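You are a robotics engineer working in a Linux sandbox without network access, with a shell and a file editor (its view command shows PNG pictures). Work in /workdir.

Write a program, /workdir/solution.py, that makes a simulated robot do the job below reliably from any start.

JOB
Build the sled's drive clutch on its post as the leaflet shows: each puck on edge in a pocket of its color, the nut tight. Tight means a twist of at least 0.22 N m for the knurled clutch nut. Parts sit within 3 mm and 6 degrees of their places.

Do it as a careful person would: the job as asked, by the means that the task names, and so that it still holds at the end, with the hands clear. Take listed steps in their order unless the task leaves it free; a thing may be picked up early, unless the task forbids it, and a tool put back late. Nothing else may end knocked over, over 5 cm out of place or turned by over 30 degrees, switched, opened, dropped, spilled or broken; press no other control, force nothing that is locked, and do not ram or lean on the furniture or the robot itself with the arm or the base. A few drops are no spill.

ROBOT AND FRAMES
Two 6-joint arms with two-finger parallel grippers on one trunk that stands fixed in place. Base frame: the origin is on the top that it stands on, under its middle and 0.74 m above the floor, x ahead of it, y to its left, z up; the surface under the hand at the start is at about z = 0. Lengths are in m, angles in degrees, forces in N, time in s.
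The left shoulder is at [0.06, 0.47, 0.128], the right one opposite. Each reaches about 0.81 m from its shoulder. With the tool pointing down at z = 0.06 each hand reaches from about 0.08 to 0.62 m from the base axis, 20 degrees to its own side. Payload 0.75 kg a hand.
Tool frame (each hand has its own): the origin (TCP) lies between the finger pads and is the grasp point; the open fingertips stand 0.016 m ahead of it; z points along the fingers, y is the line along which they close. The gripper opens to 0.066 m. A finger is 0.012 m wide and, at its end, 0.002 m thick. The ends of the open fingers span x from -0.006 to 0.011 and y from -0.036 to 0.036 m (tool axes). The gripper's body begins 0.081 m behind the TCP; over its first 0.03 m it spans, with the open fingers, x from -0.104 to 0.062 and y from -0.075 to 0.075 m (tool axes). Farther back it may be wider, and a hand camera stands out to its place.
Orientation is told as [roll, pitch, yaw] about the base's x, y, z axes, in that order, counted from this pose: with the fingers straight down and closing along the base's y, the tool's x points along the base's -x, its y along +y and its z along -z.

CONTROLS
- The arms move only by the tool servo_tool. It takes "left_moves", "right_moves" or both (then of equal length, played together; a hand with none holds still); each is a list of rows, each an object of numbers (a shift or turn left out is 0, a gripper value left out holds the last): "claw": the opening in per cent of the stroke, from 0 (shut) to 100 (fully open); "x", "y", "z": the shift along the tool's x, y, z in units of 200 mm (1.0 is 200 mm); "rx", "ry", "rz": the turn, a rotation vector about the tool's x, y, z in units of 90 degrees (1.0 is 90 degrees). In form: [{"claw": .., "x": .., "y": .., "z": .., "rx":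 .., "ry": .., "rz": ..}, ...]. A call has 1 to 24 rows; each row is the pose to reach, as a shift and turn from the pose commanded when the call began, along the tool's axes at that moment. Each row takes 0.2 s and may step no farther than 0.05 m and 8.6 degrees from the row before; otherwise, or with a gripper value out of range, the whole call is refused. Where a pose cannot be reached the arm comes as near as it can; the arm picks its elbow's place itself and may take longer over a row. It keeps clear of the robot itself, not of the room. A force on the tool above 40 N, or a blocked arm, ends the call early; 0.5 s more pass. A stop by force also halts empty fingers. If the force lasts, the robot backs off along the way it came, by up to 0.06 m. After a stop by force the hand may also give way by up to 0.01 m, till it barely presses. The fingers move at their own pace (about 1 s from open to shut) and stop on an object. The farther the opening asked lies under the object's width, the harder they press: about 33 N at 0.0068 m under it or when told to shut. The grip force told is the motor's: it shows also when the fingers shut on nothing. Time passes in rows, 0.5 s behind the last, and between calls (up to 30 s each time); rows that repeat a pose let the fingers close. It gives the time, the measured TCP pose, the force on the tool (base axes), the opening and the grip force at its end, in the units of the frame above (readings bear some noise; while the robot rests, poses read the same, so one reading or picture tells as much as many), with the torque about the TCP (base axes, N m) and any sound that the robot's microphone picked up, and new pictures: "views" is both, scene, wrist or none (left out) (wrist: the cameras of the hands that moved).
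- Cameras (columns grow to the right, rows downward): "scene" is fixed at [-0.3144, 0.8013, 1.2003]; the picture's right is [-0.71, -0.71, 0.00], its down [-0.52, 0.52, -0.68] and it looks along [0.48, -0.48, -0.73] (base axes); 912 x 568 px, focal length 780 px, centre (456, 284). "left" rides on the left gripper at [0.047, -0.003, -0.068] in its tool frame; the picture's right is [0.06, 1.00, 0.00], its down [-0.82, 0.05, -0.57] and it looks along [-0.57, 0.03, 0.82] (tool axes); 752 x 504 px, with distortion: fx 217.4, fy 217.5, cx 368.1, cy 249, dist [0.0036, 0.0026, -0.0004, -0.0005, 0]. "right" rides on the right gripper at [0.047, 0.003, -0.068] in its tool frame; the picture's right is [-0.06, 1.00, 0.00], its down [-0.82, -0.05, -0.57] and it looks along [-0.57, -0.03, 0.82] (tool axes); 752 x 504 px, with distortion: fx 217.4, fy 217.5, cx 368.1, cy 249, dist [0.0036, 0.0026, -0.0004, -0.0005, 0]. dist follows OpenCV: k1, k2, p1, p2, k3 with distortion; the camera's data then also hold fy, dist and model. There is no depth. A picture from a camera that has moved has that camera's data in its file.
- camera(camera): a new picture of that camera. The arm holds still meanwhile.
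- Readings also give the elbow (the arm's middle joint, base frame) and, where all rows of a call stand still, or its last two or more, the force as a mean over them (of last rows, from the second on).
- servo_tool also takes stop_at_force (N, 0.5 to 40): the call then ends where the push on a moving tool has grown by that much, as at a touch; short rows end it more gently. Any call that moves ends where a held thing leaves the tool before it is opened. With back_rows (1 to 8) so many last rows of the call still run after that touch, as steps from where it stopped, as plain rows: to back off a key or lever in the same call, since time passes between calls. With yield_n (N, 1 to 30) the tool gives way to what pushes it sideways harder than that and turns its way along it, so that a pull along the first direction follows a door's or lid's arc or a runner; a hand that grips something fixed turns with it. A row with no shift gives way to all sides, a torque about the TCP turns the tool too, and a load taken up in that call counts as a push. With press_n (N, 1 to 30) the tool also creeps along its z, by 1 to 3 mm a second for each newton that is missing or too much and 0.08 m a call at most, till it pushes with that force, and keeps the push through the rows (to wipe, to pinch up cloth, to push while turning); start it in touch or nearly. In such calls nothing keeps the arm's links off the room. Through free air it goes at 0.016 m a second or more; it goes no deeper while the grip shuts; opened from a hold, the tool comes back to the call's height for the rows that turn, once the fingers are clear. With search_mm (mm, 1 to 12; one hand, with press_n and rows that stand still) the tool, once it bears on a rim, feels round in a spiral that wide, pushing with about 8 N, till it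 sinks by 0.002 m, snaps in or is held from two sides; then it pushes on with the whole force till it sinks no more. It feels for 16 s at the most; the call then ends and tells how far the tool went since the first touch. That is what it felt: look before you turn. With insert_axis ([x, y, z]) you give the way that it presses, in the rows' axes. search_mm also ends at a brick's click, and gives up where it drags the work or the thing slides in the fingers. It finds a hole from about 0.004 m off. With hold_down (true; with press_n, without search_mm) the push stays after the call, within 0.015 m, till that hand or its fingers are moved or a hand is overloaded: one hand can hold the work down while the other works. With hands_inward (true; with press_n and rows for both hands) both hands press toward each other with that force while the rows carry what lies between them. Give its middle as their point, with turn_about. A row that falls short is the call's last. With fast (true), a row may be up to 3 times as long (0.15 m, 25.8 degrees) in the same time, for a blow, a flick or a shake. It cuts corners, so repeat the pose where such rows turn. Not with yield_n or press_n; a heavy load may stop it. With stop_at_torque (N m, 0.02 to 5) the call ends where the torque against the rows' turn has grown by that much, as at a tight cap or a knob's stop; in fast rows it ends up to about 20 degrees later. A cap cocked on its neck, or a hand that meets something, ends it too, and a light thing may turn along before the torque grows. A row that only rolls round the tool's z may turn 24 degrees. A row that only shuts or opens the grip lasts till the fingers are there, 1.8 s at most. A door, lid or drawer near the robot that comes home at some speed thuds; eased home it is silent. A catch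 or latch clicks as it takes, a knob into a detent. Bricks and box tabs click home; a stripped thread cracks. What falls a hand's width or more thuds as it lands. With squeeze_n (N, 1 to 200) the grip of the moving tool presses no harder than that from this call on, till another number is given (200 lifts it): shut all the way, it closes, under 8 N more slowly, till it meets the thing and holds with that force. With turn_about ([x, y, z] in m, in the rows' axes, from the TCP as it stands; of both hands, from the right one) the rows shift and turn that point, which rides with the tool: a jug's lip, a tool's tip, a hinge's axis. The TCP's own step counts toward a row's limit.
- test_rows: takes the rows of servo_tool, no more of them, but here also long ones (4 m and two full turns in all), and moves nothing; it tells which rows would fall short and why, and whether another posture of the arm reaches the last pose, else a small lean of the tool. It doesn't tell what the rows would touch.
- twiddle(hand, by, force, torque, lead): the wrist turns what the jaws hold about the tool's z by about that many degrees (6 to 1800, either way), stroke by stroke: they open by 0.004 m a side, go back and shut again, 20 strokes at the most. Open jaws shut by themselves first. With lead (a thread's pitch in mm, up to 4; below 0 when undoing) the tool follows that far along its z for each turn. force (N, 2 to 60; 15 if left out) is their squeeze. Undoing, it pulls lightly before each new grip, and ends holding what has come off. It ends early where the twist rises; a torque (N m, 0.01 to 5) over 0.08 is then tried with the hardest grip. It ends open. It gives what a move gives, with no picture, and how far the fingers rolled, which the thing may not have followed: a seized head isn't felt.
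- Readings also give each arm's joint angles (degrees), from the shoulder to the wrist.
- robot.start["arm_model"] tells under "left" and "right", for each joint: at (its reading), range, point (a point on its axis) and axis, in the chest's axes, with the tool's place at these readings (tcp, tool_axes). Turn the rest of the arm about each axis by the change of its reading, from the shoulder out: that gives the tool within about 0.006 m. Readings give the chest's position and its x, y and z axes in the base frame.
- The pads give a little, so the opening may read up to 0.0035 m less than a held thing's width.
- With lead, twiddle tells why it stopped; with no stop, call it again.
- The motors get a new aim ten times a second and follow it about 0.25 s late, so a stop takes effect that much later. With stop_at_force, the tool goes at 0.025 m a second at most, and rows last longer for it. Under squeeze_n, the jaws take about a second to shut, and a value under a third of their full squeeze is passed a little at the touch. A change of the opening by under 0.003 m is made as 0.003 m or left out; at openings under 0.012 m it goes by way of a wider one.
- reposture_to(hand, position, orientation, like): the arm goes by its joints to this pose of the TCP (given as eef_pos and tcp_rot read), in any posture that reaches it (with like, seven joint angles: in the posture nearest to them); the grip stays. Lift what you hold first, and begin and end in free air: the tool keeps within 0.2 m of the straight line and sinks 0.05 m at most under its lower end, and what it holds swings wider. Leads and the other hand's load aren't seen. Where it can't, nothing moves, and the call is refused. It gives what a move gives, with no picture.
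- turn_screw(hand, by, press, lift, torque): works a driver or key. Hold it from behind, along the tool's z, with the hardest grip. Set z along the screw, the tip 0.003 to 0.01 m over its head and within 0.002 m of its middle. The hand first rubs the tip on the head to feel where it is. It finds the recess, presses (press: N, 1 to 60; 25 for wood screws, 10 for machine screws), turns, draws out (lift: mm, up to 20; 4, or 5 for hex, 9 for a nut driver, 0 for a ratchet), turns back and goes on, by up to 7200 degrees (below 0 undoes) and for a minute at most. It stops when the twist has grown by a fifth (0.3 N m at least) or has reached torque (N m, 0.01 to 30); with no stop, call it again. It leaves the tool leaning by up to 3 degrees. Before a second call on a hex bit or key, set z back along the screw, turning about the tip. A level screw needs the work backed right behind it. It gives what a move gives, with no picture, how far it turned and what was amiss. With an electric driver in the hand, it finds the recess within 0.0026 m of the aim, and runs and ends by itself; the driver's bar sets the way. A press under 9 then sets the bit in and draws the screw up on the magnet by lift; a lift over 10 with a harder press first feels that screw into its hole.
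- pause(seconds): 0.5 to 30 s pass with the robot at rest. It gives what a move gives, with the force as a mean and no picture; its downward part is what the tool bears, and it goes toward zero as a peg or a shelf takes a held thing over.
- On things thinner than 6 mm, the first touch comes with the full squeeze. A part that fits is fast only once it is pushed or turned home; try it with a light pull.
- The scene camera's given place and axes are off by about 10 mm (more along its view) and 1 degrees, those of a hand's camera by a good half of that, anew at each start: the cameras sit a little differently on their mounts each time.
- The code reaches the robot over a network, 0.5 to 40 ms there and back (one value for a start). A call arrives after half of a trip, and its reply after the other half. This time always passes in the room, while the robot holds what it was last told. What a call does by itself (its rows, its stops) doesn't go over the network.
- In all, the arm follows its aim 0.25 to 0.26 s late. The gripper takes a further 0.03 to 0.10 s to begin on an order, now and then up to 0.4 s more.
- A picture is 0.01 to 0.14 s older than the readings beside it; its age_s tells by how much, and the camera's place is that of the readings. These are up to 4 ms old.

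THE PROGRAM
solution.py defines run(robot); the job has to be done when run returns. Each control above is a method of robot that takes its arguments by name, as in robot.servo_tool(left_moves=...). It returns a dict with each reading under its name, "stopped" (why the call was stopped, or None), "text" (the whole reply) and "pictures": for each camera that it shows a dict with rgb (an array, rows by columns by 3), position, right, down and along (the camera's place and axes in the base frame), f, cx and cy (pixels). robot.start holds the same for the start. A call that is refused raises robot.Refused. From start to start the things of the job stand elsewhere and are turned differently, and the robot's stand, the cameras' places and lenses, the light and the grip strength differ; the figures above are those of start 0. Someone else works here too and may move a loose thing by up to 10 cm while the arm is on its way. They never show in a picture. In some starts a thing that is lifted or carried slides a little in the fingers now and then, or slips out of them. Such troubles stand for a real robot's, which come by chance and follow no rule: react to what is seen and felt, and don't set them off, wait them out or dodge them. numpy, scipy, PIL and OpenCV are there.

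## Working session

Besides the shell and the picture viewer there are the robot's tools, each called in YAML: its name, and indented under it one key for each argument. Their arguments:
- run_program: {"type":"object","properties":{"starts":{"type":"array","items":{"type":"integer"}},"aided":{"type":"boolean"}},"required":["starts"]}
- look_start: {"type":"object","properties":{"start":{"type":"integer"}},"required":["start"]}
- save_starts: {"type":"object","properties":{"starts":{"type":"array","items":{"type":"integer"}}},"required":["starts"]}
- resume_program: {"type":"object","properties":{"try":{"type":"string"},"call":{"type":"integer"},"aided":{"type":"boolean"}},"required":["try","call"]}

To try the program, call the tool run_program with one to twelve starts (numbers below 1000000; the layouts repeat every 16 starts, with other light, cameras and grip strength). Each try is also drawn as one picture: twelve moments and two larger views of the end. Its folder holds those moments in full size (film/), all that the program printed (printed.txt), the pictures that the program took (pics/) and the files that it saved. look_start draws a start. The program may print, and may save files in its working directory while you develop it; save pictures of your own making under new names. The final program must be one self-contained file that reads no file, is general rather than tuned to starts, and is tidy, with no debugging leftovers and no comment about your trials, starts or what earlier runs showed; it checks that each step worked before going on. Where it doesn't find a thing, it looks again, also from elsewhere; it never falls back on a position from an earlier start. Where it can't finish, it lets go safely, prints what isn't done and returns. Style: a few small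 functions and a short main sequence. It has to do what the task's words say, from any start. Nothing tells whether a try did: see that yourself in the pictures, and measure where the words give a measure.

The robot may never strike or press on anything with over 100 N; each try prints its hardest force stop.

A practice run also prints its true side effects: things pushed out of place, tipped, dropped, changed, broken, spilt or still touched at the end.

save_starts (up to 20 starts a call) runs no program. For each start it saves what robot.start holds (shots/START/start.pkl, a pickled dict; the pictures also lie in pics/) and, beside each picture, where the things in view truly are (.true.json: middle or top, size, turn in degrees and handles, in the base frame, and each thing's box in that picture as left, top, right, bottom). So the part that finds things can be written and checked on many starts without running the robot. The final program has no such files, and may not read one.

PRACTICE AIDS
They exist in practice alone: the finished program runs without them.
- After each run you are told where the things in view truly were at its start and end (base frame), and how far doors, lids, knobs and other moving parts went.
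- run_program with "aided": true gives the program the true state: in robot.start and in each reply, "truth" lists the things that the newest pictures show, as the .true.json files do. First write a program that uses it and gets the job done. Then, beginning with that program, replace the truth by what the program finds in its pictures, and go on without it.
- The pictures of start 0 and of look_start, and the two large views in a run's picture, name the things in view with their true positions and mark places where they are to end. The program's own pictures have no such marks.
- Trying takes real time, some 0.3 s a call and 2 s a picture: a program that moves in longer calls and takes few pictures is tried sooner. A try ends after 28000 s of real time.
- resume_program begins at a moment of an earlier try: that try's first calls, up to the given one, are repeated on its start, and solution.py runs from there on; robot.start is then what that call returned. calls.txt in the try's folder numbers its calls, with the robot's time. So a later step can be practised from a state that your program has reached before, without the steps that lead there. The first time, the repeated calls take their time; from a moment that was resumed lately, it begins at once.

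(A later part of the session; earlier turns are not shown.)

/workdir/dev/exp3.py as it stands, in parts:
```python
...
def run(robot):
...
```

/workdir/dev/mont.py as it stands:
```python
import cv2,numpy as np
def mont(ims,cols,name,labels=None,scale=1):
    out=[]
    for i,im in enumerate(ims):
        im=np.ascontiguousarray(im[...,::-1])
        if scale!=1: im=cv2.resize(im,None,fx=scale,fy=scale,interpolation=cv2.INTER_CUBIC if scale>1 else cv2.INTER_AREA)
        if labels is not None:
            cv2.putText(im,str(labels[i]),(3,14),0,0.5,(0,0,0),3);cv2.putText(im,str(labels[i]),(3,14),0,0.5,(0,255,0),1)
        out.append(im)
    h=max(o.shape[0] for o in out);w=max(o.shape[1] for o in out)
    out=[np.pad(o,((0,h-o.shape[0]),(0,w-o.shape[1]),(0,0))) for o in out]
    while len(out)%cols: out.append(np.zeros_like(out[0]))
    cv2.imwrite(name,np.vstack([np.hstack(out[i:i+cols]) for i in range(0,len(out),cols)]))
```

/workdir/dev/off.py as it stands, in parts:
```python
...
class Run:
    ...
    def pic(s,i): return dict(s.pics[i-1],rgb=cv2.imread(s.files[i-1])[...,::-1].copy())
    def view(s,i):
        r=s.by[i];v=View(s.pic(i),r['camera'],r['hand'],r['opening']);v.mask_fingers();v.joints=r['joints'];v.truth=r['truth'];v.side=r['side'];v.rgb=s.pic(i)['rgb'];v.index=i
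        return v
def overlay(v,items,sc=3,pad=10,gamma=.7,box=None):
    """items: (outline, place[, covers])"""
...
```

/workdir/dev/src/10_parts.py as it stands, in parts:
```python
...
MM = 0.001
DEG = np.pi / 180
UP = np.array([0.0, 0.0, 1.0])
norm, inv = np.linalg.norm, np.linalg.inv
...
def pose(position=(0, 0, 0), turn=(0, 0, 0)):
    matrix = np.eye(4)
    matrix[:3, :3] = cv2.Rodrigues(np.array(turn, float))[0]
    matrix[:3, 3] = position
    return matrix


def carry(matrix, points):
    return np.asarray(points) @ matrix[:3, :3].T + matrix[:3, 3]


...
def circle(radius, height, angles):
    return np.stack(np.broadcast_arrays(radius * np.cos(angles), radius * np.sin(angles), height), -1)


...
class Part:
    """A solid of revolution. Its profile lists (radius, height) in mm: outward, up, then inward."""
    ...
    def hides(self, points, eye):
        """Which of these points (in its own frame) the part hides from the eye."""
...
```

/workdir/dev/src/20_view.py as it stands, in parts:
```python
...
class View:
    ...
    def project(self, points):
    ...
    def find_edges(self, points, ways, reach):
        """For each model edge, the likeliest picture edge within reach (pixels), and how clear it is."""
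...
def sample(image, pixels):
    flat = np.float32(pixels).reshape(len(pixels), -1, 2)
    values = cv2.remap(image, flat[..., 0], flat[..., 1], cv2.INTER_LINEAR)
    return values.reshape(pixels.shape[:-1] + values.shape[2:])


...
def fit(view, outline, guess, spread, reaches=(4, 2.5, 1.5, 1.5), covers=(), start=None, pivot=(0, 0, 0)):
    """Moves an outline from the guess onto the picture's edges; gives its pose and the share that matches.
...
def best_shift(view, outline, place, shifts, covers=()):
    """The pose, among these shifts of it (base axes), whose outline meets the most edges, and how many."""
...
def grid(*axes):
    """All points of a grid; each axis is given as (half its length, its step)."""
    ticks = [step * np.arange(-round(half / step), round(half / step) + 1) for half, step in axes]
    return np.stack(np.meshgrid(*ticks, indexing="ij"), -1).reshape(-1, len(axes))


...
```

run_program:
  starts: [5]
  aided: true

```text
start 5: the program ran to its end; ended at 253 s after 135 calls; force stops 0; side effects: none; picture: runs/010_start5/film.png
truly, at the start (base frame, m): bronze bushing middle [0.155, 0.193, 0.011], turned -44.0 degrees; white thrust washer middle [0.465, 0.095, 0.016], turned -90.0 degrees; sliding sheave middle [0.358, 0.525, 0.026], turned -68.0 degrees; black spring seat middle [0.465, 0.02, 0.016], turned -90.0 degrees; black spring seat middle [0.462, -0.058, 0.016], turned -91.0 degrees; yellow clutch spring middle [0.439, 0.226, 0.012], turned 127.0 degrees; red clutch puck middle [0.255, 0.095, 0.019], turned -180.0 degrees; blue clutch puck middle [0.255, -0.001, 0.019], turned -180.0 degrees; red clutch puck middle [0.255, 0.047, 0.019], turned -180.0 degrees; blue clutch puck middle [0.255,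 -0.097, 0.019], turned -180.0 degrees; red clutch puck middle [0.255, -0.049, 0.019], turned -180.0 degrees; blue clutch puck middle [0.255, -0.145, 0.019], turned -180.0 degrees; stepped steel collar middle [0.152, 0.098, 0.009], turned -87.0 degrees; clutch cover middle [0.56, 0.556, 0.008], turned -96.0 degrees; steel clutch washer middle [0.465, -0.125, 0.016], turned -90.0 degrees; knurled clutch nut middle [0.263, -0.219, 0.008], turned 129.0 degrees
truly, at the end (base frame, m): sliding sheave middle [0.299, 0.229, 0.088], turned -123.0 degrees; black spring seat middle [0.3, 0.23, 0.082], turned -88.0 degrees; black spring seat middle [0.462, -0.058, 0.016], turned -91.0 degrees; yellow clutch spring middle [0.3, 0.228, 0.096], turned 117.0 degrees; red clutch puck middle [0.255, 0.095, 0.019], turned -180.0 degrees; blue clutch puck middle [0.255, -0.001, 0.019], turned -180.0 degrees; red clutch puck middle [0.255, 0.047, 0.019], turned -180.0 degrees; blue clutch puck middle [0.255, -0.097, 0.019], turned -180.0 degrees; red clutch puck middle [0.255, -0.049, 0.019], turned -180.0 degrees; blue clutch puck middle [0.255, -0.145, 0.019], turned -180.0 degrees; stepped steel collar middle [0.152, 0.098, 0.009], turned -87.0 degrees; clutch cover middle [0.56, 0.556, 0.008], turned -96.0 degrees; steel clutch washer middle [0.465, -0.125, 0.016], turned -90.0 degrees; knurled clutch nut middle [0.263, -0.219, 0.008], turned 129.0 degrees; wheel middle [0.3, -0.63, 0.17], turned -90.0 degrees; axle spacer middle [0.3, -0.63, 0.137], turned -90.0 degrees
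0.037
   low 0.057 [-1.39  1.25 59.87] [ 0.1  -0.09] [-3.7, 4.1, 10.3] 0.037
   truth [([0.3, 0.23, 0.088], 1, [0.06, 0.116])]
   open [-1.19  1.05 59.98] [ 0.1  -0.09] [-0.9, 0.9, 0.1] 0.0502
   truth [([0.3, 0.23, 0.088], 0, [0.062, 0.114])]
black spring seat seen 22 [458.36  16.38  13.94] [0.21 0.29] 0.52
  miss [-0.58  0.29  0.61]
  miss [-0.58  0.29  0.61]
  opening 0.0524 31.1 miss [-0.48 -0.36  1.12]
  bias [ 0.   -0.35  0.01  0.01  0.09  0.16] 0.0524 [5.6, -7.4, 2.9]
  held 23 [-1.37  0.   -2.04] [-1.18  0.19 -1.25] [-0.6  -0.08  0.  ] 0.5 at [318.8  204.   161.61]
   truth [([0.325, 0.207, 0.166], 0, [0.164, 0.168]), ([0.462, -0.058, 0.016], 0, [0.014, 0.018])]
  post [294.83 226.4  131.43] [-0.03 -0.34] 0.27
   above [ -0.91  -0.56 151.48] [0.09 0.03] [1.1, -2.0, 0.3] 0.0524
   settled [ -0.52  -0.29 153.06] [-0.25  0.12] [0.5, -0.7, -0.9] 0.0524
   over rim [ -0.01   0.63 115.79] [-0.23  0.02] [-1.7, 1.4, 0.1] 0.0524
   settled [  0.75  -0.07 115.11] [-0.16 -0.04] [-1.1, 0.8, 0.9] 0.0524
   through 0.109 [  0.94  -0.41 101.62] [-0.65  0.75] [-2.7, 1.2, 10.5] 0.0524
   low 0.0885739 [ 2.45 -2.06 98.94] [-1.54  1.56] [-3.7, 4.9, 15.0] 0.0524
   truth [([0.302, 0.228, 0.106], 32, [0.084, 0.128]), ([0.462, -0.058, 0.016], 0, [0.014, 0.018])]
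   open [ 3.78 -2.21 99.94] [-1.68  1.71] [-1.0, 0.4, -1.1] 0.0659
   truth [([0.302, 0.228, 0.107], 32, [0.085, 0.129]), ([0.462, -0.058, 0.016], 0, [0.014, 0.018])]
yellow clutch spring seen 26 [433.99 222.22   0.23] [-0.68  0.35] 0.65
  miss [-0.68 -1.33  0.32]
  miss [-0.68 -1.33  0.32]
  opening 0.0497 30.7 miss [-0.45 -1.24  0.21]
  bias [-0.01 -0.11 -0.26 -0.    0.02  0.02] 0.0497 [-5.3, 2.8, -4.8]
  held 27 [ 0.13  0.   10.82] [-0.07 -0.06 11.94] [-1.2  -0.62  0.  ] 0.54 at [318.45 202.33 156.24]
   truth [([0.325, 0.206, 0.17], 0, [0.158, 0.182])]
  post [294.91 226.1  130.84] [-0.31  0.41] 0.21
   above [ -0.91  -0.62 152.  ] [0.06 0.02] [1.2, 0.2, -3.0] 0.0497
   settled [  0.52   0.18 153.66] [-0.07  0.3 ] [1.6, -1.3, 0.1] 0.0497
   over rim [ -0.48   0.02 117.24] [-0.45  0.24] [0.3, -0.3, -0.3] 0.0497
   settled [ -0.52  -0.01 115.1 ] [-0.17  0.09] [-3.1, 1.2, 2.9] 0.0497
   through 0.109 [ 1.5  -1.32 95.02] [-0.19  0.23] [2.4, -4.0, 1.9] 0.0497
   low 0.079 [ 1.13 -1.07 81.75] [-0.41  0.44] [0.0, 0.6, 9.5] 0.0497
   truth [([0.302, 0.228, 0.097], 3, [0.083, 0.111])]
   open [ 3.72  1.39 81.83] [-0.63  0.25] [3.5, -0.4, 0.2] 0.0621
   truth [([0.3, 0.228, 0.096], 0, [0.084, 0.108])]
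cpu 3 calls 135
```

```bash
cd /workdir && head -70 runs/010_start5/printed.txt; cd dev; python3 -c "
from off import *
r=Run(10)
I=range(10,30)
mont([r.pic(i)['rgb'][0:400,150:590] for i in I],5,'/workdir/v/a.png',labels=list(I),scale=.9)
"
```

```text
post 5 [303.3  226.57   0.1 ] [0.14 0.02] 0.55
post 6 [297.65 226.3   -0.29] [-0.69 -1.29] 0.66
post 7 [297.04 225.57   0.66] [ 0.31 -1.06] 0.6
post 8 [296.6  225.44  -0.25] [-0.16 -0.23] 0.57
post 9 [296.12 225.5   -0.97] [-0.34  0.04] 0.59
[0.3  0.23 0.  ]
bronze bushing seen 10 [149.21 188.27  -5.55] [-0.78  2.13] 0.65
  miss [ 0.25 -0.57 -0.32]
  miss [ 0.25 -0.57 -0.32]
  opening 0.0351 30.8 miss [ 0.27 -1.02 -0.34]
  bias [ 0.   -0.31 -0.3   0.01  0.05  0.15] 0.0351 [-0.1, 0.1, -2.2]
  held 11 [ 0.63  0.   11.68] [1.65 0.16 8.57] [-1.17 -0.77  0.  ] 0.61 at [316.66 204.21 165.19]
   truth [([0.322, 0.207, 0.178], 0, [0.167, 0.189])]
  post [295.32 226.84 129.68] [-0.1   0.23] 0.48
   above [  1.18  -0.52 149.95] [ 0.07 -0.17] [1.0, -1.9, -1.2] 0.0351
   settled [ -0.19  -0.19 151.24] [ 0.21 -0.04] [0.5, -1.3, -1.3] 0.0351
   over rim [  0.84   0.24 131.75] [-0.22  0.11] [1.9, -1.7, 0.2] 0.0351
   settled [ -0.33  -0.76 130.89] [-0.    0.18] [-0.8, 0.2, -2.4] 0.0351
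   through 0.125 [ -0.9    1.5  112.01] [ 0.05 -0.04] [-0.1, 0.6, 0.9] 0.0351
   low 0.0544664 [-1.09  1.71 52.97] [ 0.12 -0.2 ] [-4.2, 4.3, -0.5] 0.0351
   truth [([0.3, 0.23, 0.066], 4, [0.054, 0.079])]
   open [-1.1   1.71 52.97] [ 0.12 -0.2 ] [1.1, -2.0, 2.3] 0.0481
   truth [([0.3, 0.23, 0.047], 0, [0.036, 0.058])]
white thrust washer seen 14 [459.02  91.56  15.42] [-1.73  1.25] 0.52
  miss [-0.17 -1.44  0.44]
  miss [-0.17 -1.44  0.44]
  opening 0.044 27.0 miss [ 0.39 -1.    0.53]
  bias [-0.05  0.01 -0.15  0.05 -0.09 -0.07] 0.0427 [0.9, 1.0, -0.5]
  held 15 [-0.08  0.   -2.7 ] [-0.42 -0.07 -1.85] [-2.4  -0.08  0.  ] 0.43 at [316.95 204.38 158.8 ]
   truth [([0.323, 0.208, 0.163], 1, [0.161, 0.166])]
  post [295.35 226.46 130.75] [ 0.14 -0.26] 0.51
   above [  0.7   -0.51 150.7 ] [-0.03 -0.08] [0.9, -1.8, -0.7] 0.0427
   settled [ -0.11  -0.39 153.07] [-0.37  0.15] [-0.6, -0.4, -1.8] 0.0427
   over rim [ -0.51   0.47 131.42] [-0.04  0.19] [-1.0, -0.2, -0.3] 0.0427
   settled [ -0.51   0.47 131.42] [-0.04  0.19] [-1.0, -0.2, -0.3] 0.0427
   through 0.125 [  0.67  -0.28 120.5 ] [-0.61  0.9 ] [-5.2, 6.8, 15.4] 0.0424
   low 0.0568809 [ 9.32 -5.63 70.6 ] [-2.46  2.23] [7.6, -3.7, 10.0] 0.0278
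   truth [([0.302, 0.229, 0.126], 35, [0.109, 0.143])]
   open [10.29 -4.99 71.18] [-2.73  2.11] [-0.3, -0.2, 0.0] 0.0559
   truth [([0.302, 0.23, 0.127], 33, [0.113, 0.141])]
sliding sheave seen 18 [354.83 523.51  -2.4 ] [-1.05 -0.31] 0.62
  miss [0.24 0.35 1.41]
  miss [0.24 0.35 1.41]
  opening 0.037 31.1 miss [0.98 0.7  1.4 ]
  bias [-0.06 -0.99 -0.39  0.08  0.14  0.  ] 0.037 [-0.1, -0.1, -8.4]
  held 19 [ 0.53  0.   35.41] [ 0.46  0.16 34.91] [ 0.09 -0.58 -0.  ] 0.38 at [317.45 203.56 164.38]
   truth [([0.324, 0.207, 0.192], 1, [0.165, 0.219])]
  post [295.41 225.59 130.  ] [0. 0.] 0.0
   above [  0.03  -1.01 148.3 ] [ 0.44 -0.51] [0.6, -1.1, -7.5] 0.037
   settled [ -0.51  -0.56 152.37] [-0.04  0.  ] [1.4, -1.8, -5.5] 0.037
   over rim [  0.28   0.19 134.63] [-0.32  0.43] [2.1, -3.0, -2.7] 0.037
   settled [  0.38   0.49 131.08] [-0.12  0.21] [-0.2, 0.9, -5.8] 0.037
   through 0.125 [ -0.8    0.63 111.95] [-0.13  0.07] [-0.7, 0.3, -5.8] 0.037
   low 0.057 [-1.39  1.25 59.87] [ 0.1  -0.09] [-3.7, 4.1, 10.3] 0.037
   truth [([0.3, 0.23, 0.088], 1, [0.06, 0.116])]
   open [-1.19  1.05 59.98] [ 0.1  -0.09] [-0.9, 0.9, 0.1] 0.0502
   truth [([0.3, 0.23, 0.088], 0, [0.062, 0.114])]
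black spring seat seen 22 [458.36  16.38  13.94] [0.21 0.29] 0.52
  miss [-0.58  0.29  0.61]
  miss [-0.58  0.29  0.61]
  opening 0.0524 31.1 miss [-0.48 -0.36  1.12]
  bias [ 0.   -0.35  0.01  0.01  0.09  0.16] 0.0524 [5.6, -7.4, 2.9]
  held 23 [-1.37  0.   -2.04] [-1.18  0.19 -1.25] [-0.6  -0.08  0.  ] 0.5 at [318.8  204.   161.61]
   truth [([0.325, 0.207, 0.166], 0, [0.164, 0.168]), ([0.462, -0.058, 0.016], 0, [0.014, 0.018])]
  post [294.83 226.4  131.43] [-0.03 -0.34] 0.27
   above [ -0.91  -0.56 151.48] [0.09 0.03] [1.1, -2.0, 0.3] 0.0524
   settled [ -0.52  -0.29 153.06] [-0.25  0.12] [0.5, -0.7, -0.9] 0.0524
   over rim [ -0.01   0.63 115.79] [-0.23  0.02] [-1.7, 1.4, 0.1] 0.0524
   settled [  0.75  -0.07 115.11] [-0.16 -0.04] [-1.1, 0.8, 0.9] 0.0524
   through 0.109 [  0.94  -0.41 101.62] [-0.65  0.75] [-2.7, 1.2, 10.5] 0.0524
```

View /workdir/v/a.png

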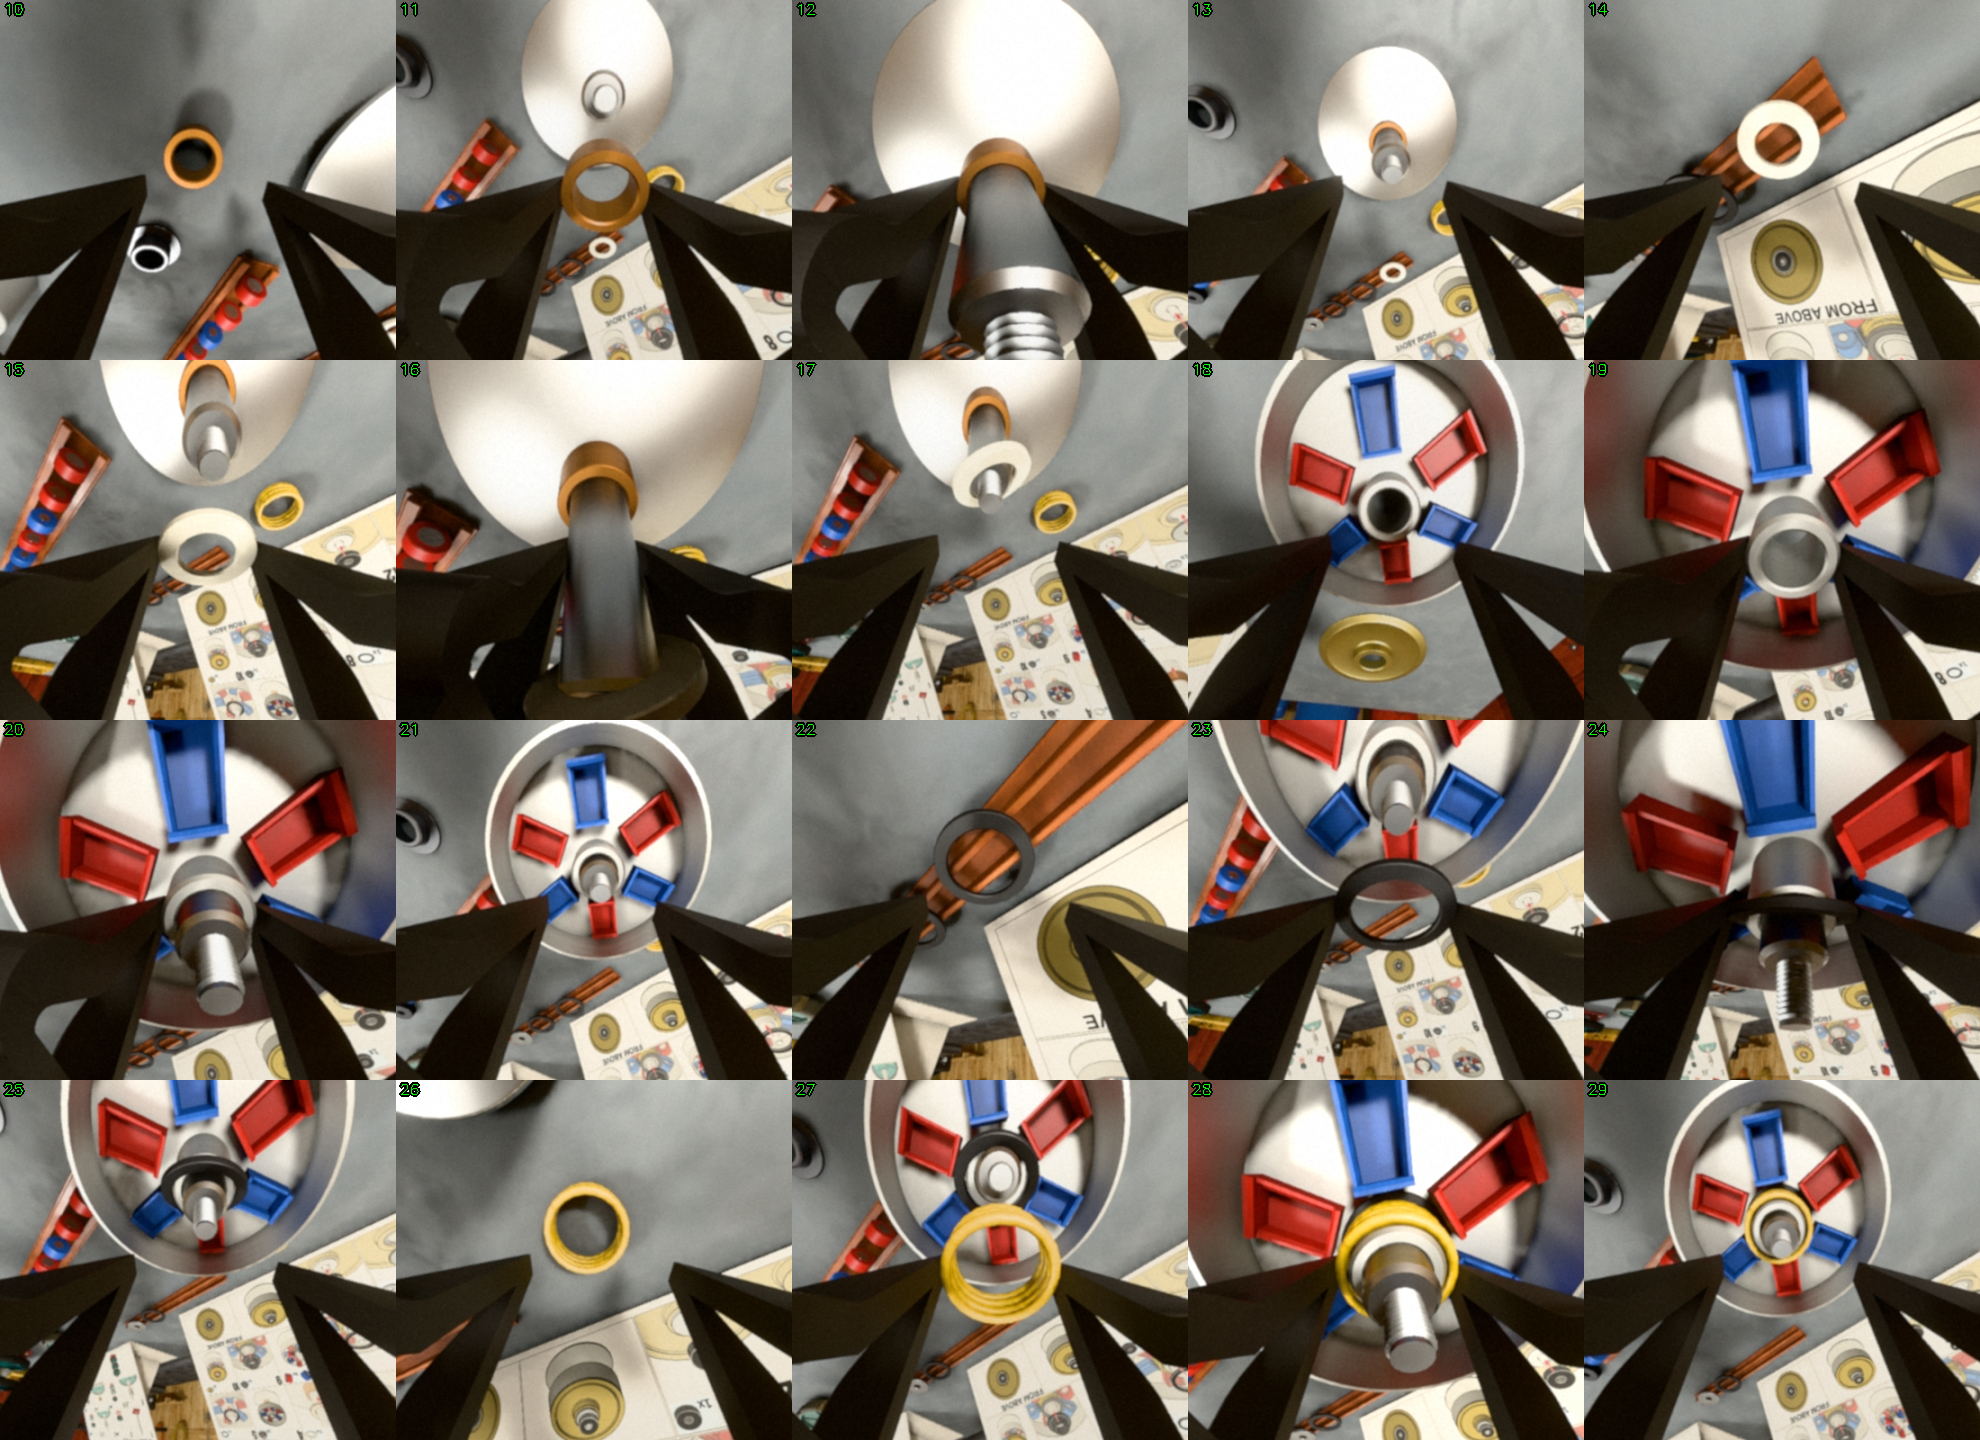

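```bash
cd /workdir/dev; python3 -c "
from off import *
r=Run(10)
g=lambda im:(255*(im/255)**.7).astype(np.uint8)
mont([g(r.pic(12)['rgb'][130:504,270:480]),g(r.pic(16)['rgb'][80:454,270:480]),g(r.pic(20)['rgb'][100:404,270:480]),g(r.pic(24)['rgb'][100:404,270:480])],4,'/workdir/v/a.png',scale=2.4)
"
```

```text
(no output)
```

View /workdir/v/a.png

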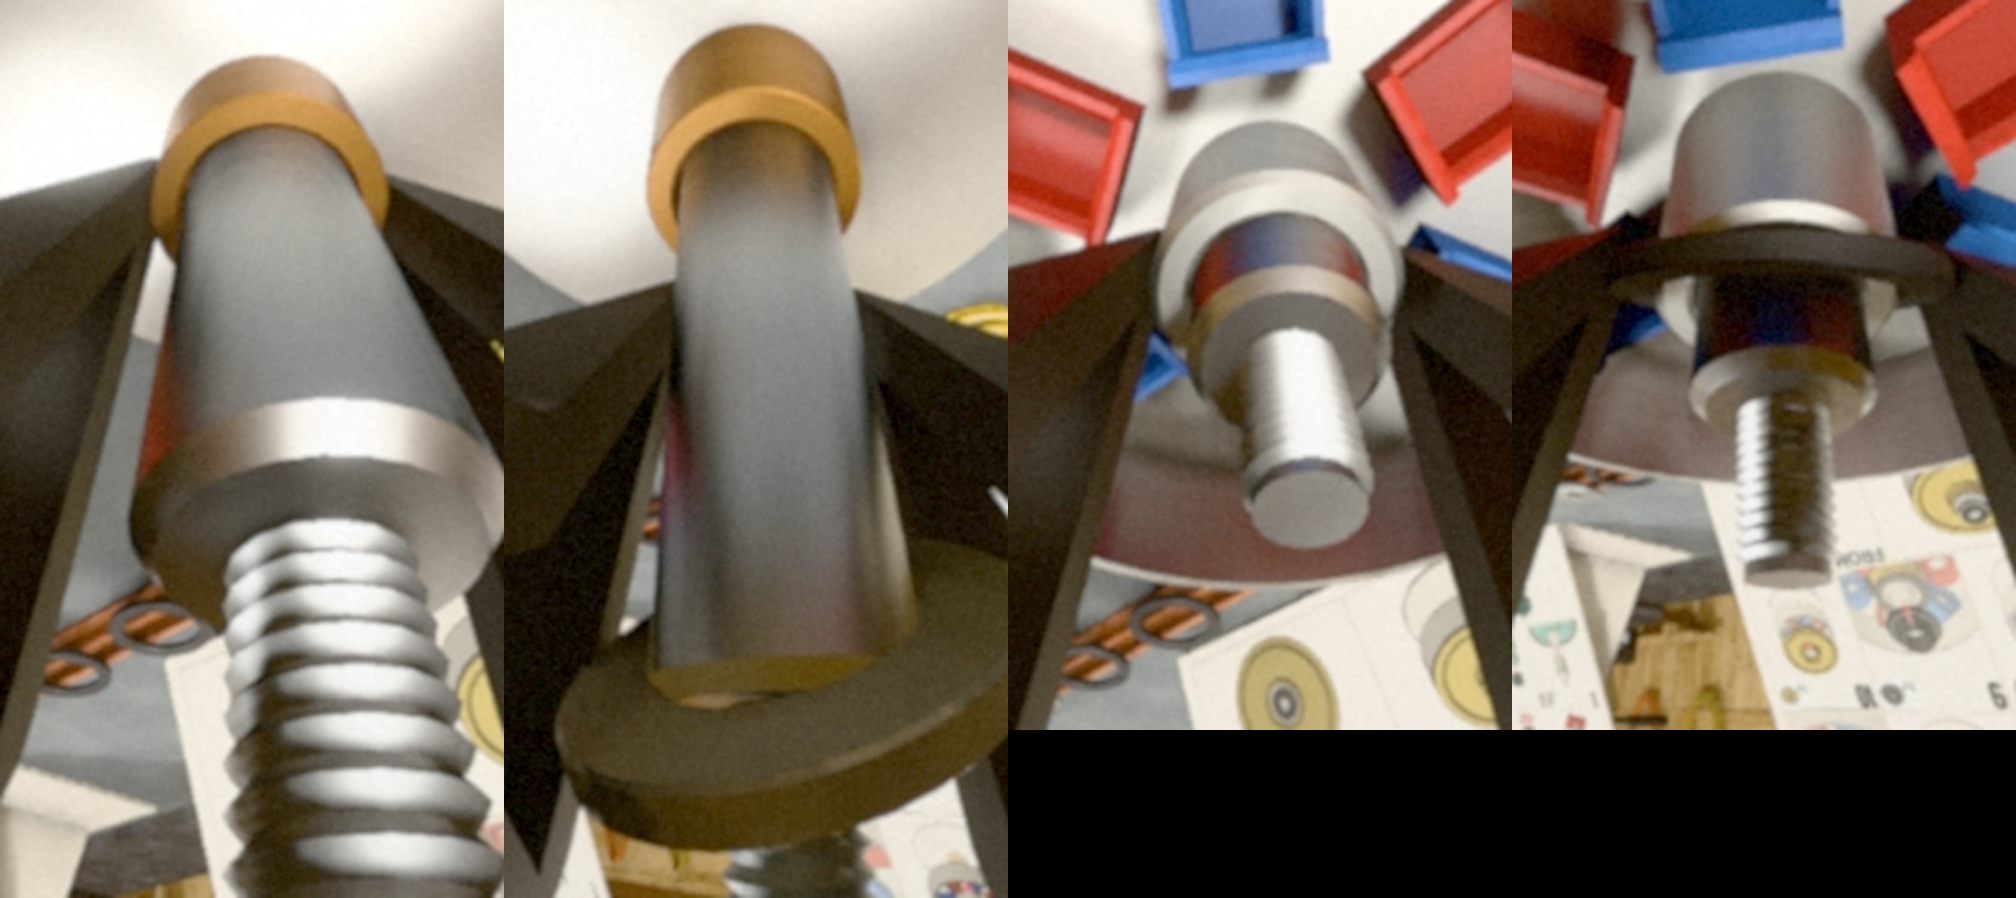

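```bash
cd /workdir/dev; cat > refine.py <<'E'
"""multi-view refinement of profiles. scene = (view, [(key, z0)], pose)"""
from off import *
def model_points(part,eye):
    """returns rows (i, j, share, angle, is_flank)"""
    rows=[];P=part.profile;n=len(P)
    bearing,distance=np.arctan2(eye[1],eye[0]),np.hypot(eye[0],eye[1])
    for i in range(n):
        j=(i+1)%n;r,h=P[i];r2,h2=P[j]
        if r>0:
            for a in np.linspace(0,2*np.pi,int(40+r/MM),endpoint=False): rows.append((i,i,0,a,0))
        if abs(r-r2)<1e-6 and h2-h>6*MM and distance>r>0:
            for side in (-1,1):
                for s in np.linspace(0,1,int(8+(h2-h)/MM/3))[1:-1]: rows.append((i,j,s,bearing+side*np.arccos(r/distance),1))
    return np.array(rows)
def pts(profile,rows):
    i,j=rows[:,0].astype(int),rows[:,1].astype(int);rh=profile[i]*(1-rows[:,2:3])+profile[j]*rows[:,2:3]
    return circle(rh[:,0],rh[:,1],rows[:,3])
def refine(makers,par,free,scenes,reaches=(3,2,1.5,1.2,1.2),show=True,prior=1.5):
    """makers: key->f(par)->profile(mm). scenes: [view,[(key,z,offsetkey)],pose]"""
    par=dict(par);p0=dict(par);offs={}
    for sc in scenes:
        for key,z,ok in sc[1]:
            if ok: offs[ok]=np.zeros(2)
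    kb=0
    for reach in reaches:
        parts={k:Part(k,'',f(par),(0,0,0)) for k,f in makers.items()}
        data=[]
        for si,(v,items,pl) in enumerate(scenes):
            places=[pl@pose(np.r_[offs[ok] if ok else (0,0),z*MM]) for key,z,ok in items]
            for (key,z,ok),place in zip(items,places):
                eye=carry(inv(place),v.eye);rows=model_points(parts[key],eye);p=pts(parts[key].profile,rows)
                seen=sample(v.clear,v.project(carry(place,p)))>.99
                for (k2,_,_),pl2 in zip(items,places): seen&=~parts[k2].hides(carry(inv(pl2)@place,p),carry(inv(pl2),v.eye))
                rows,p=rows[seen],p[seen]
                if len(p)<3: continue
                ways=np.where(rows[:,4:5]>0,UP,circle(1,0,rows[:,3]+np.pi/2))
                f,nr,w=v.find_edges(carry(place,p),ways@place[:3,:3].T,reach)
                a,b=sample(v.image,f+2*nr).mean(1),sample(v.image,f-2*nr).mean(1)
                data.append((si,key,z,ok,rows,f,nr,w,(a-b)/(a+b+10)))
        ok_list=list(offs);nf=len(free);no=2*len(ok_list)
        def res(x,only=None):
            q=dict(par);q.update({k:par[k]+x[i] for i,k in enumerate(free)})
            prof={k:np.array(f(q),float)*MM for k,f in makers.items()};out=[]
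            for si,key,z,ok,rows,f,nr,w,c in data:
                if only is not None and si!=only: out.append(None);continue
                d=x[nf+no+1+6*si:][:6];o=offs[ok]+x[nf+2*ok_list.index(ok):][:2]*MM if ok else (0,0)
                place=scenes[si][2]@pose(d[:3]*MM,d[3:]*DEG*(1,1,0))@pose(np.r_[o,z*MM])
                out.append(((scenes[si][0].project(carry(place,pts(prof[key],rows)))-f)*nr).sum(1)-(kb+x[nf+no])*c)
            return out
        N=nf+no+1+6*len(scenes);x=np.zeros(N);r0=res(x);R=np.concatenate(r0);J=np.zeros((len(R),N))
        for k in range(N):
            e=np.zeros(N);e[k]=1e-2;r1=res(e,None if k<=nf+no else (k-nf-no-1)//6)
            J[:,k]=np.concatenate([(b-a)/1e-2 if b is not None else 0*a for a,b in zip(r0,r1)])
        W=np.concatenate([d[7] for d in data]);pr=np.r_[[1/prior**2]*nf,[1/.5**2]*no,1e-2,[1e-3]*(6*len(scenes))]
        x0=np.r_[[par[k]-p0[k] for k in free],np.concatenate([offs[k]/MM for k in ok_list]) if ok_list else [],np.zeros(1+6*len(scenes))]
        for _ in range(8):
            t=W/(1+((R+J@x)/(.3*reach))**2);H=J.T*t@J+np.diag(pr);x=-np.linalg.solve(H,J.T*t@R+pr*x0)
        for i,k in enumerate(free): par[k]+=x[i]
        for i,k in enumerate(ok_list): offs[k]=offs[k]+x[nf+2*i:][:2]*MM
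        kb+=x[nf+no]
        for si,sc in enumerate(scenes):
            d=x[nf+no+1+6*si:][:6];sc[2]=sc[2]@pose(d[:3]*MM,d[3:]*DEG*(1,1,0))
    sd=np.sqrt(np.diag(np.linalg.inv(H)))
    print(' '.join('%s=%.2f(%.2f)'%(k,par[k],sd[i]) for i,k in enumerate(free)),'edge bias',round(kb,2),{k:(v*1000).round(2) for k,v in offs.items()})
    E=R+J@x;k=0;st={}
    for d in data:
        n=len(d[4])
        for row,e,w in zip(d[4],E[k:k+n],d[7]): st.setdefault((d[1],int(row[0]),int(row[4])),[]).append((e,w))
        k+=n
    if show:
        for key in sorted(st):
            a=np.array(st[key]);print('  ',key,np.round(makers[key[0]](par)[key[1]],2),'n',len(a),'match %.2f'%np.mean(a[:,1]*np.exp(-(a[:,0]/.9)**2)))
    return par,{k:Part(k,'',f(par),(0,0,0)) for k,f in makers.items()},offs
def draw(scenes,parts,offs,sc=2.5,cols=4,name='/workdir/v/a.png',box=None):
    ims=[]
    for v,items,pl in scenes:
        pp=[(parts[k],pl@pose(np.r_[offs[ok] if ok else (0,0),z*MM])) for k,z,ok in items]
        ims.append(overlay(v,[(p.outline,q,[c for c in pp if c[0] is not p]) for p,q in pp],sc,box=box))
    mont(ims,cols,name)
E
cat > t3.py <<'E'
from refine import *
r=Run(10);r8=Run(8)
par=dict(rd=75,h0=21,h1=25,rs=12.5,h2=128,h3=130,rc=10.5,rt=6,h4=150.5,h5=152,rtt=5,hc=36,
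 bb=13,bc=14.2,
 hb=12,ri=72.1,hf=18,rh=19,hh=50,rh2=17.5,ht=52,rb=13.3)
makers=dict(post=lambda p:[(0,p['h0']),(p['rd'],p['h0']),(p['rd'],p['h1']),(p['rs'],p['hc']),(p['rs'],p['h2']),(p['rc'],p['h3']),(p['rt'],p['h3']),(p['rt'],p['h4']),(p['rtt'],p['h5']),(0,p['h5'])],
 bush=lambda p:[(p['bb'],0),(18,0),(18,22),(p['bc'],22)],
 sheave=lambda p:[(13,0),(20,0),(75,p['hb']),(75,52),(p['ri'],52),(p['ri'],p['hf']),(p['rh'],p['hf']),(p['rh'],p['hh']),(p['rh2'],p['ht']),(p['rb'],p['ht'])])
parts={k:Part(k,'',f(par),(0,0,0)) for k,f in makers.items()}
scenes=[]
def add(run,i,items,guess):
    v=run.view(i)
    def outline(eye):
        P,Wy=[],[]
        for k,z,_ in items:
            p,w=parts[k].outline(eye-UP*z*MM);p=p+UP*z*MM;seen=np.ones(len(p),bool)
            for k2,z2,_ in items:
                if k2!=k: seen&=~parts[k2].hides(p-UP*z2*MM,eye-UP*z2*MM)
            P.append(p[seen]);Wy.append(w[seen])
        return np.vstack(P),np.vstack(Wy)
    st=best_shift(v,outline,guess,grid((.02,.001),(.02,.001),(.012,.003)))[0]
    pl,m=fit(v,outline,guess,[.03,.03,.015,3*DEG,3*DEG,1*DEG],(6,4,2.5,1.5,1.5),start=st);print(i,pl[:3,3]*1000,pl[:2,2]/DEG,round(m,2))
    scenes.append([v,items,pl])
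g=pose((.295,.226,-.002))
for i in (6,7,8,9): add(r,i,[('post',0,None)],g)
for i in (13,15): add(r,i,[('post',0,None),('bush',36,'b')],g)
for i in (21,23): add(r,i,[('post',0,None),('sheave',62,'s')],g)
for i in (24,25): add(r,i,[('post',0,None),('sheave',62,'s2')],g)
for i in (6,7,8,9): add(r8,i,[('post',0,None)],pose((.3,.13,0)))
for i in (10,11): add(r8,i,[('sheave',0,None)],pose((.327,.397,0)))
add(r,18,[('sheave',0,None)],pose((.355,.523,0)))
par,parts,offs=refine(makers,par,['rd','h0','h1','hc','rs','h2','h3','rc','rt','h4','h5','rtt','bc','ri','hf','rh','hh','rh2','ht','rb'],scenes,(4,3,2,1.5,1.2,1.2),prior=3)
for s in scenes: print(s[0].index,s[2][:3,3]*1000,s[2][:2,2]/DEG)
draw([scenes[i] for i in (0,2,4,5,6,7,10,13)],parts,offs,2)
E
time python3 t3.py
```

```text
6 [303.61 230.79  -8.24] [-1.51 -1.87] 0.61
7 [297.41 225.43  -4.33] [ 0.41 -1.12] 0.59
8 [297.81 226.57  -5.21] [-0.42 -0.33] 0.57
9 [297.05 224.9   -6.4 ] [-0.42  0.23] 0.61
13 [295.08 225.95  -5.26] [-0.08  0.19] 0.6
15 [295.11 226.83  -4.5 ] [ 0.02 -0.13] 0.56
21 [293.59 226.94  -2.47] [-0.02  0.04] 0.56
23 [293.87 227.54  -1.9 ] [ 0.1  -0.26] 0.52
24 [293.67 227.24  -1.5 ] [ 0.64 -0.37] 0.36
25 [294.34 226.19  -2.01] [-0.02  0.14] 0.51
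6 [306.35 122.19  -2.65] [0.85 1.09] 0.66
7 [304.79 133.1   -6.77] [-0.69 -2.21] 0.72
8 [302.34 127.04  -4.96] [ 1.03 -1.21] 0.71
9 [302.19 126.64  -4.42] [ 0.61 -0.64] 0.64
10 [331.68 393.57  -3.93] [-0.94 -0.01] 0.7
11 [333.47 393.28  -0.5 ] [-0.38  0.01] 0.66
18 [354.83 523.52  -2.4 ] [-1.09 -0.36] 0.62
rd=75.18(0.31) h0=21.87(0.80) h1=21.88(0.80) hc=34.68(0.74) rs=12.55(0.04) h2=128.84(0.18) h3=131.07(0.17) rc=10.60(0.04) rt=5.62(0.03) h4=151.21(0.14) h5=152.38(0.10) rtt=4.97(0.03) bc=14.04(0.12) ri=72.29(0.04) hf=16.90(0.11) rh=19.04(0.04) hh=48.62(0.18) rh2=17.69(0.05) ht=50.72(0.16) rb=14.02(0.05) edge bias 0.4 {'b': array([-0.37, -0.22]), 's': array([-0.08,  0.03]), 's2': array([ 0.23, -0.52])}
   ('bush', 0, 0) [13  0] n 20 match 0.42
   ('bush', 1, 0) [18  0] n 26 match 0.86
   ('bush', 1, 1) [18  0] n 51 match 0.91
   ('bush', 2, 0) [18 22] n 62 match 0.70
   ('bush', 3, 0) [14.04 22.  ] n 57 match 0.84
   ('post', 1, 0) [75.18 21.87] n 932 match 0.75
   ('post', 2, 0) [75.18 21.88] n 932 match 0.75
   ('post', 3, 0) [12.55 34.68] n 223 match 0.85
   ('post', 3, 1) [12.55 34.68] n 860 match 0.65
   ('post', 4, 0) [ 12.55 128.84] n 616 match 0.59
   ('post', 5, 0) [ 10.6  131.07] n 576 match 0.64
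   ('post', 6, 0) [  5.62 131.07] n 351 match 0.49
   ('post', 6, 1) [  5.62 131.07] n 336 match 0.36
   ('post', 7, 0) [  5.62 151.21] n 575 match 0.40
   ('post', 8, 0) [  4.97 152.38] n 616 match 0.61
   ('sheave', 0, 0) [13  0] n 54 match 0.17
   ('sheave', 3, 0) [75 52] n 527 match 0.78
   ('sheave', 4, 0) [72.29 52.  ] n 537 match 0.85
   ('sheave', 5, 0) [72.29 16.9 ] n 574 match 0.54
   ('sheave', 6, 0) [19.04 16.9 ] n 153 match 0.86
   ('sheave', 6, 1) [19.04 16.9 ] n 224 match 0.59
   ('sheave', 7, 0) [19.04 48.62] n 341 match 0.46
   ('sheave', 8, 0) [17.69 50.72] n 346 match 0.59
   ('sheave', 9, 0) [14.02 50.72] n 287 match 0.58
6 [303.51 230.13  -6.99] [-1.39 -0.98]
7 [297.93 224.74  -3.19] [-0.44 -0.21]
8 [298.06 226.14  -3.76] [-0.65  0.06]
9 [296.98 224.94  -4.51] [-0.43  0.26]
13 [295.33 226.1   -3.26] [-0.38  0.31]
15 [295.44 226.69  -2.69] [-0.32  0.21]
21 [293.77 226.89  -2.62] [-0.04  0.03]
23 [294.18 227.19  -2.07] [-0.03 -0.04]
24 [294.61 227.15  -1.58] [-0.03 -0.08]
25 [294.39 226.74  -2.13] [-0.1   0.01]
6 [307.11 122.28  -1.41] [-0.23  0.96]
7 [304.69 132.4   -5.77] [-0.55 -1.34]
8 [303.05 126.43  -3.91] [ 0.14 -0.39]
9 [302.51 126.26  -2.83] [0.09 0.02]
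10 [331.54 393.65  -3.77] [-0.37 -0.14]
11 [333.51 393.36  -0.22] [ 0.02 -0.44]
18 [354.76 523.52  -2.35] [-0.5  -0.16]
real	0m7.927s
user	0m8.189s
sys	0m1.097s
```

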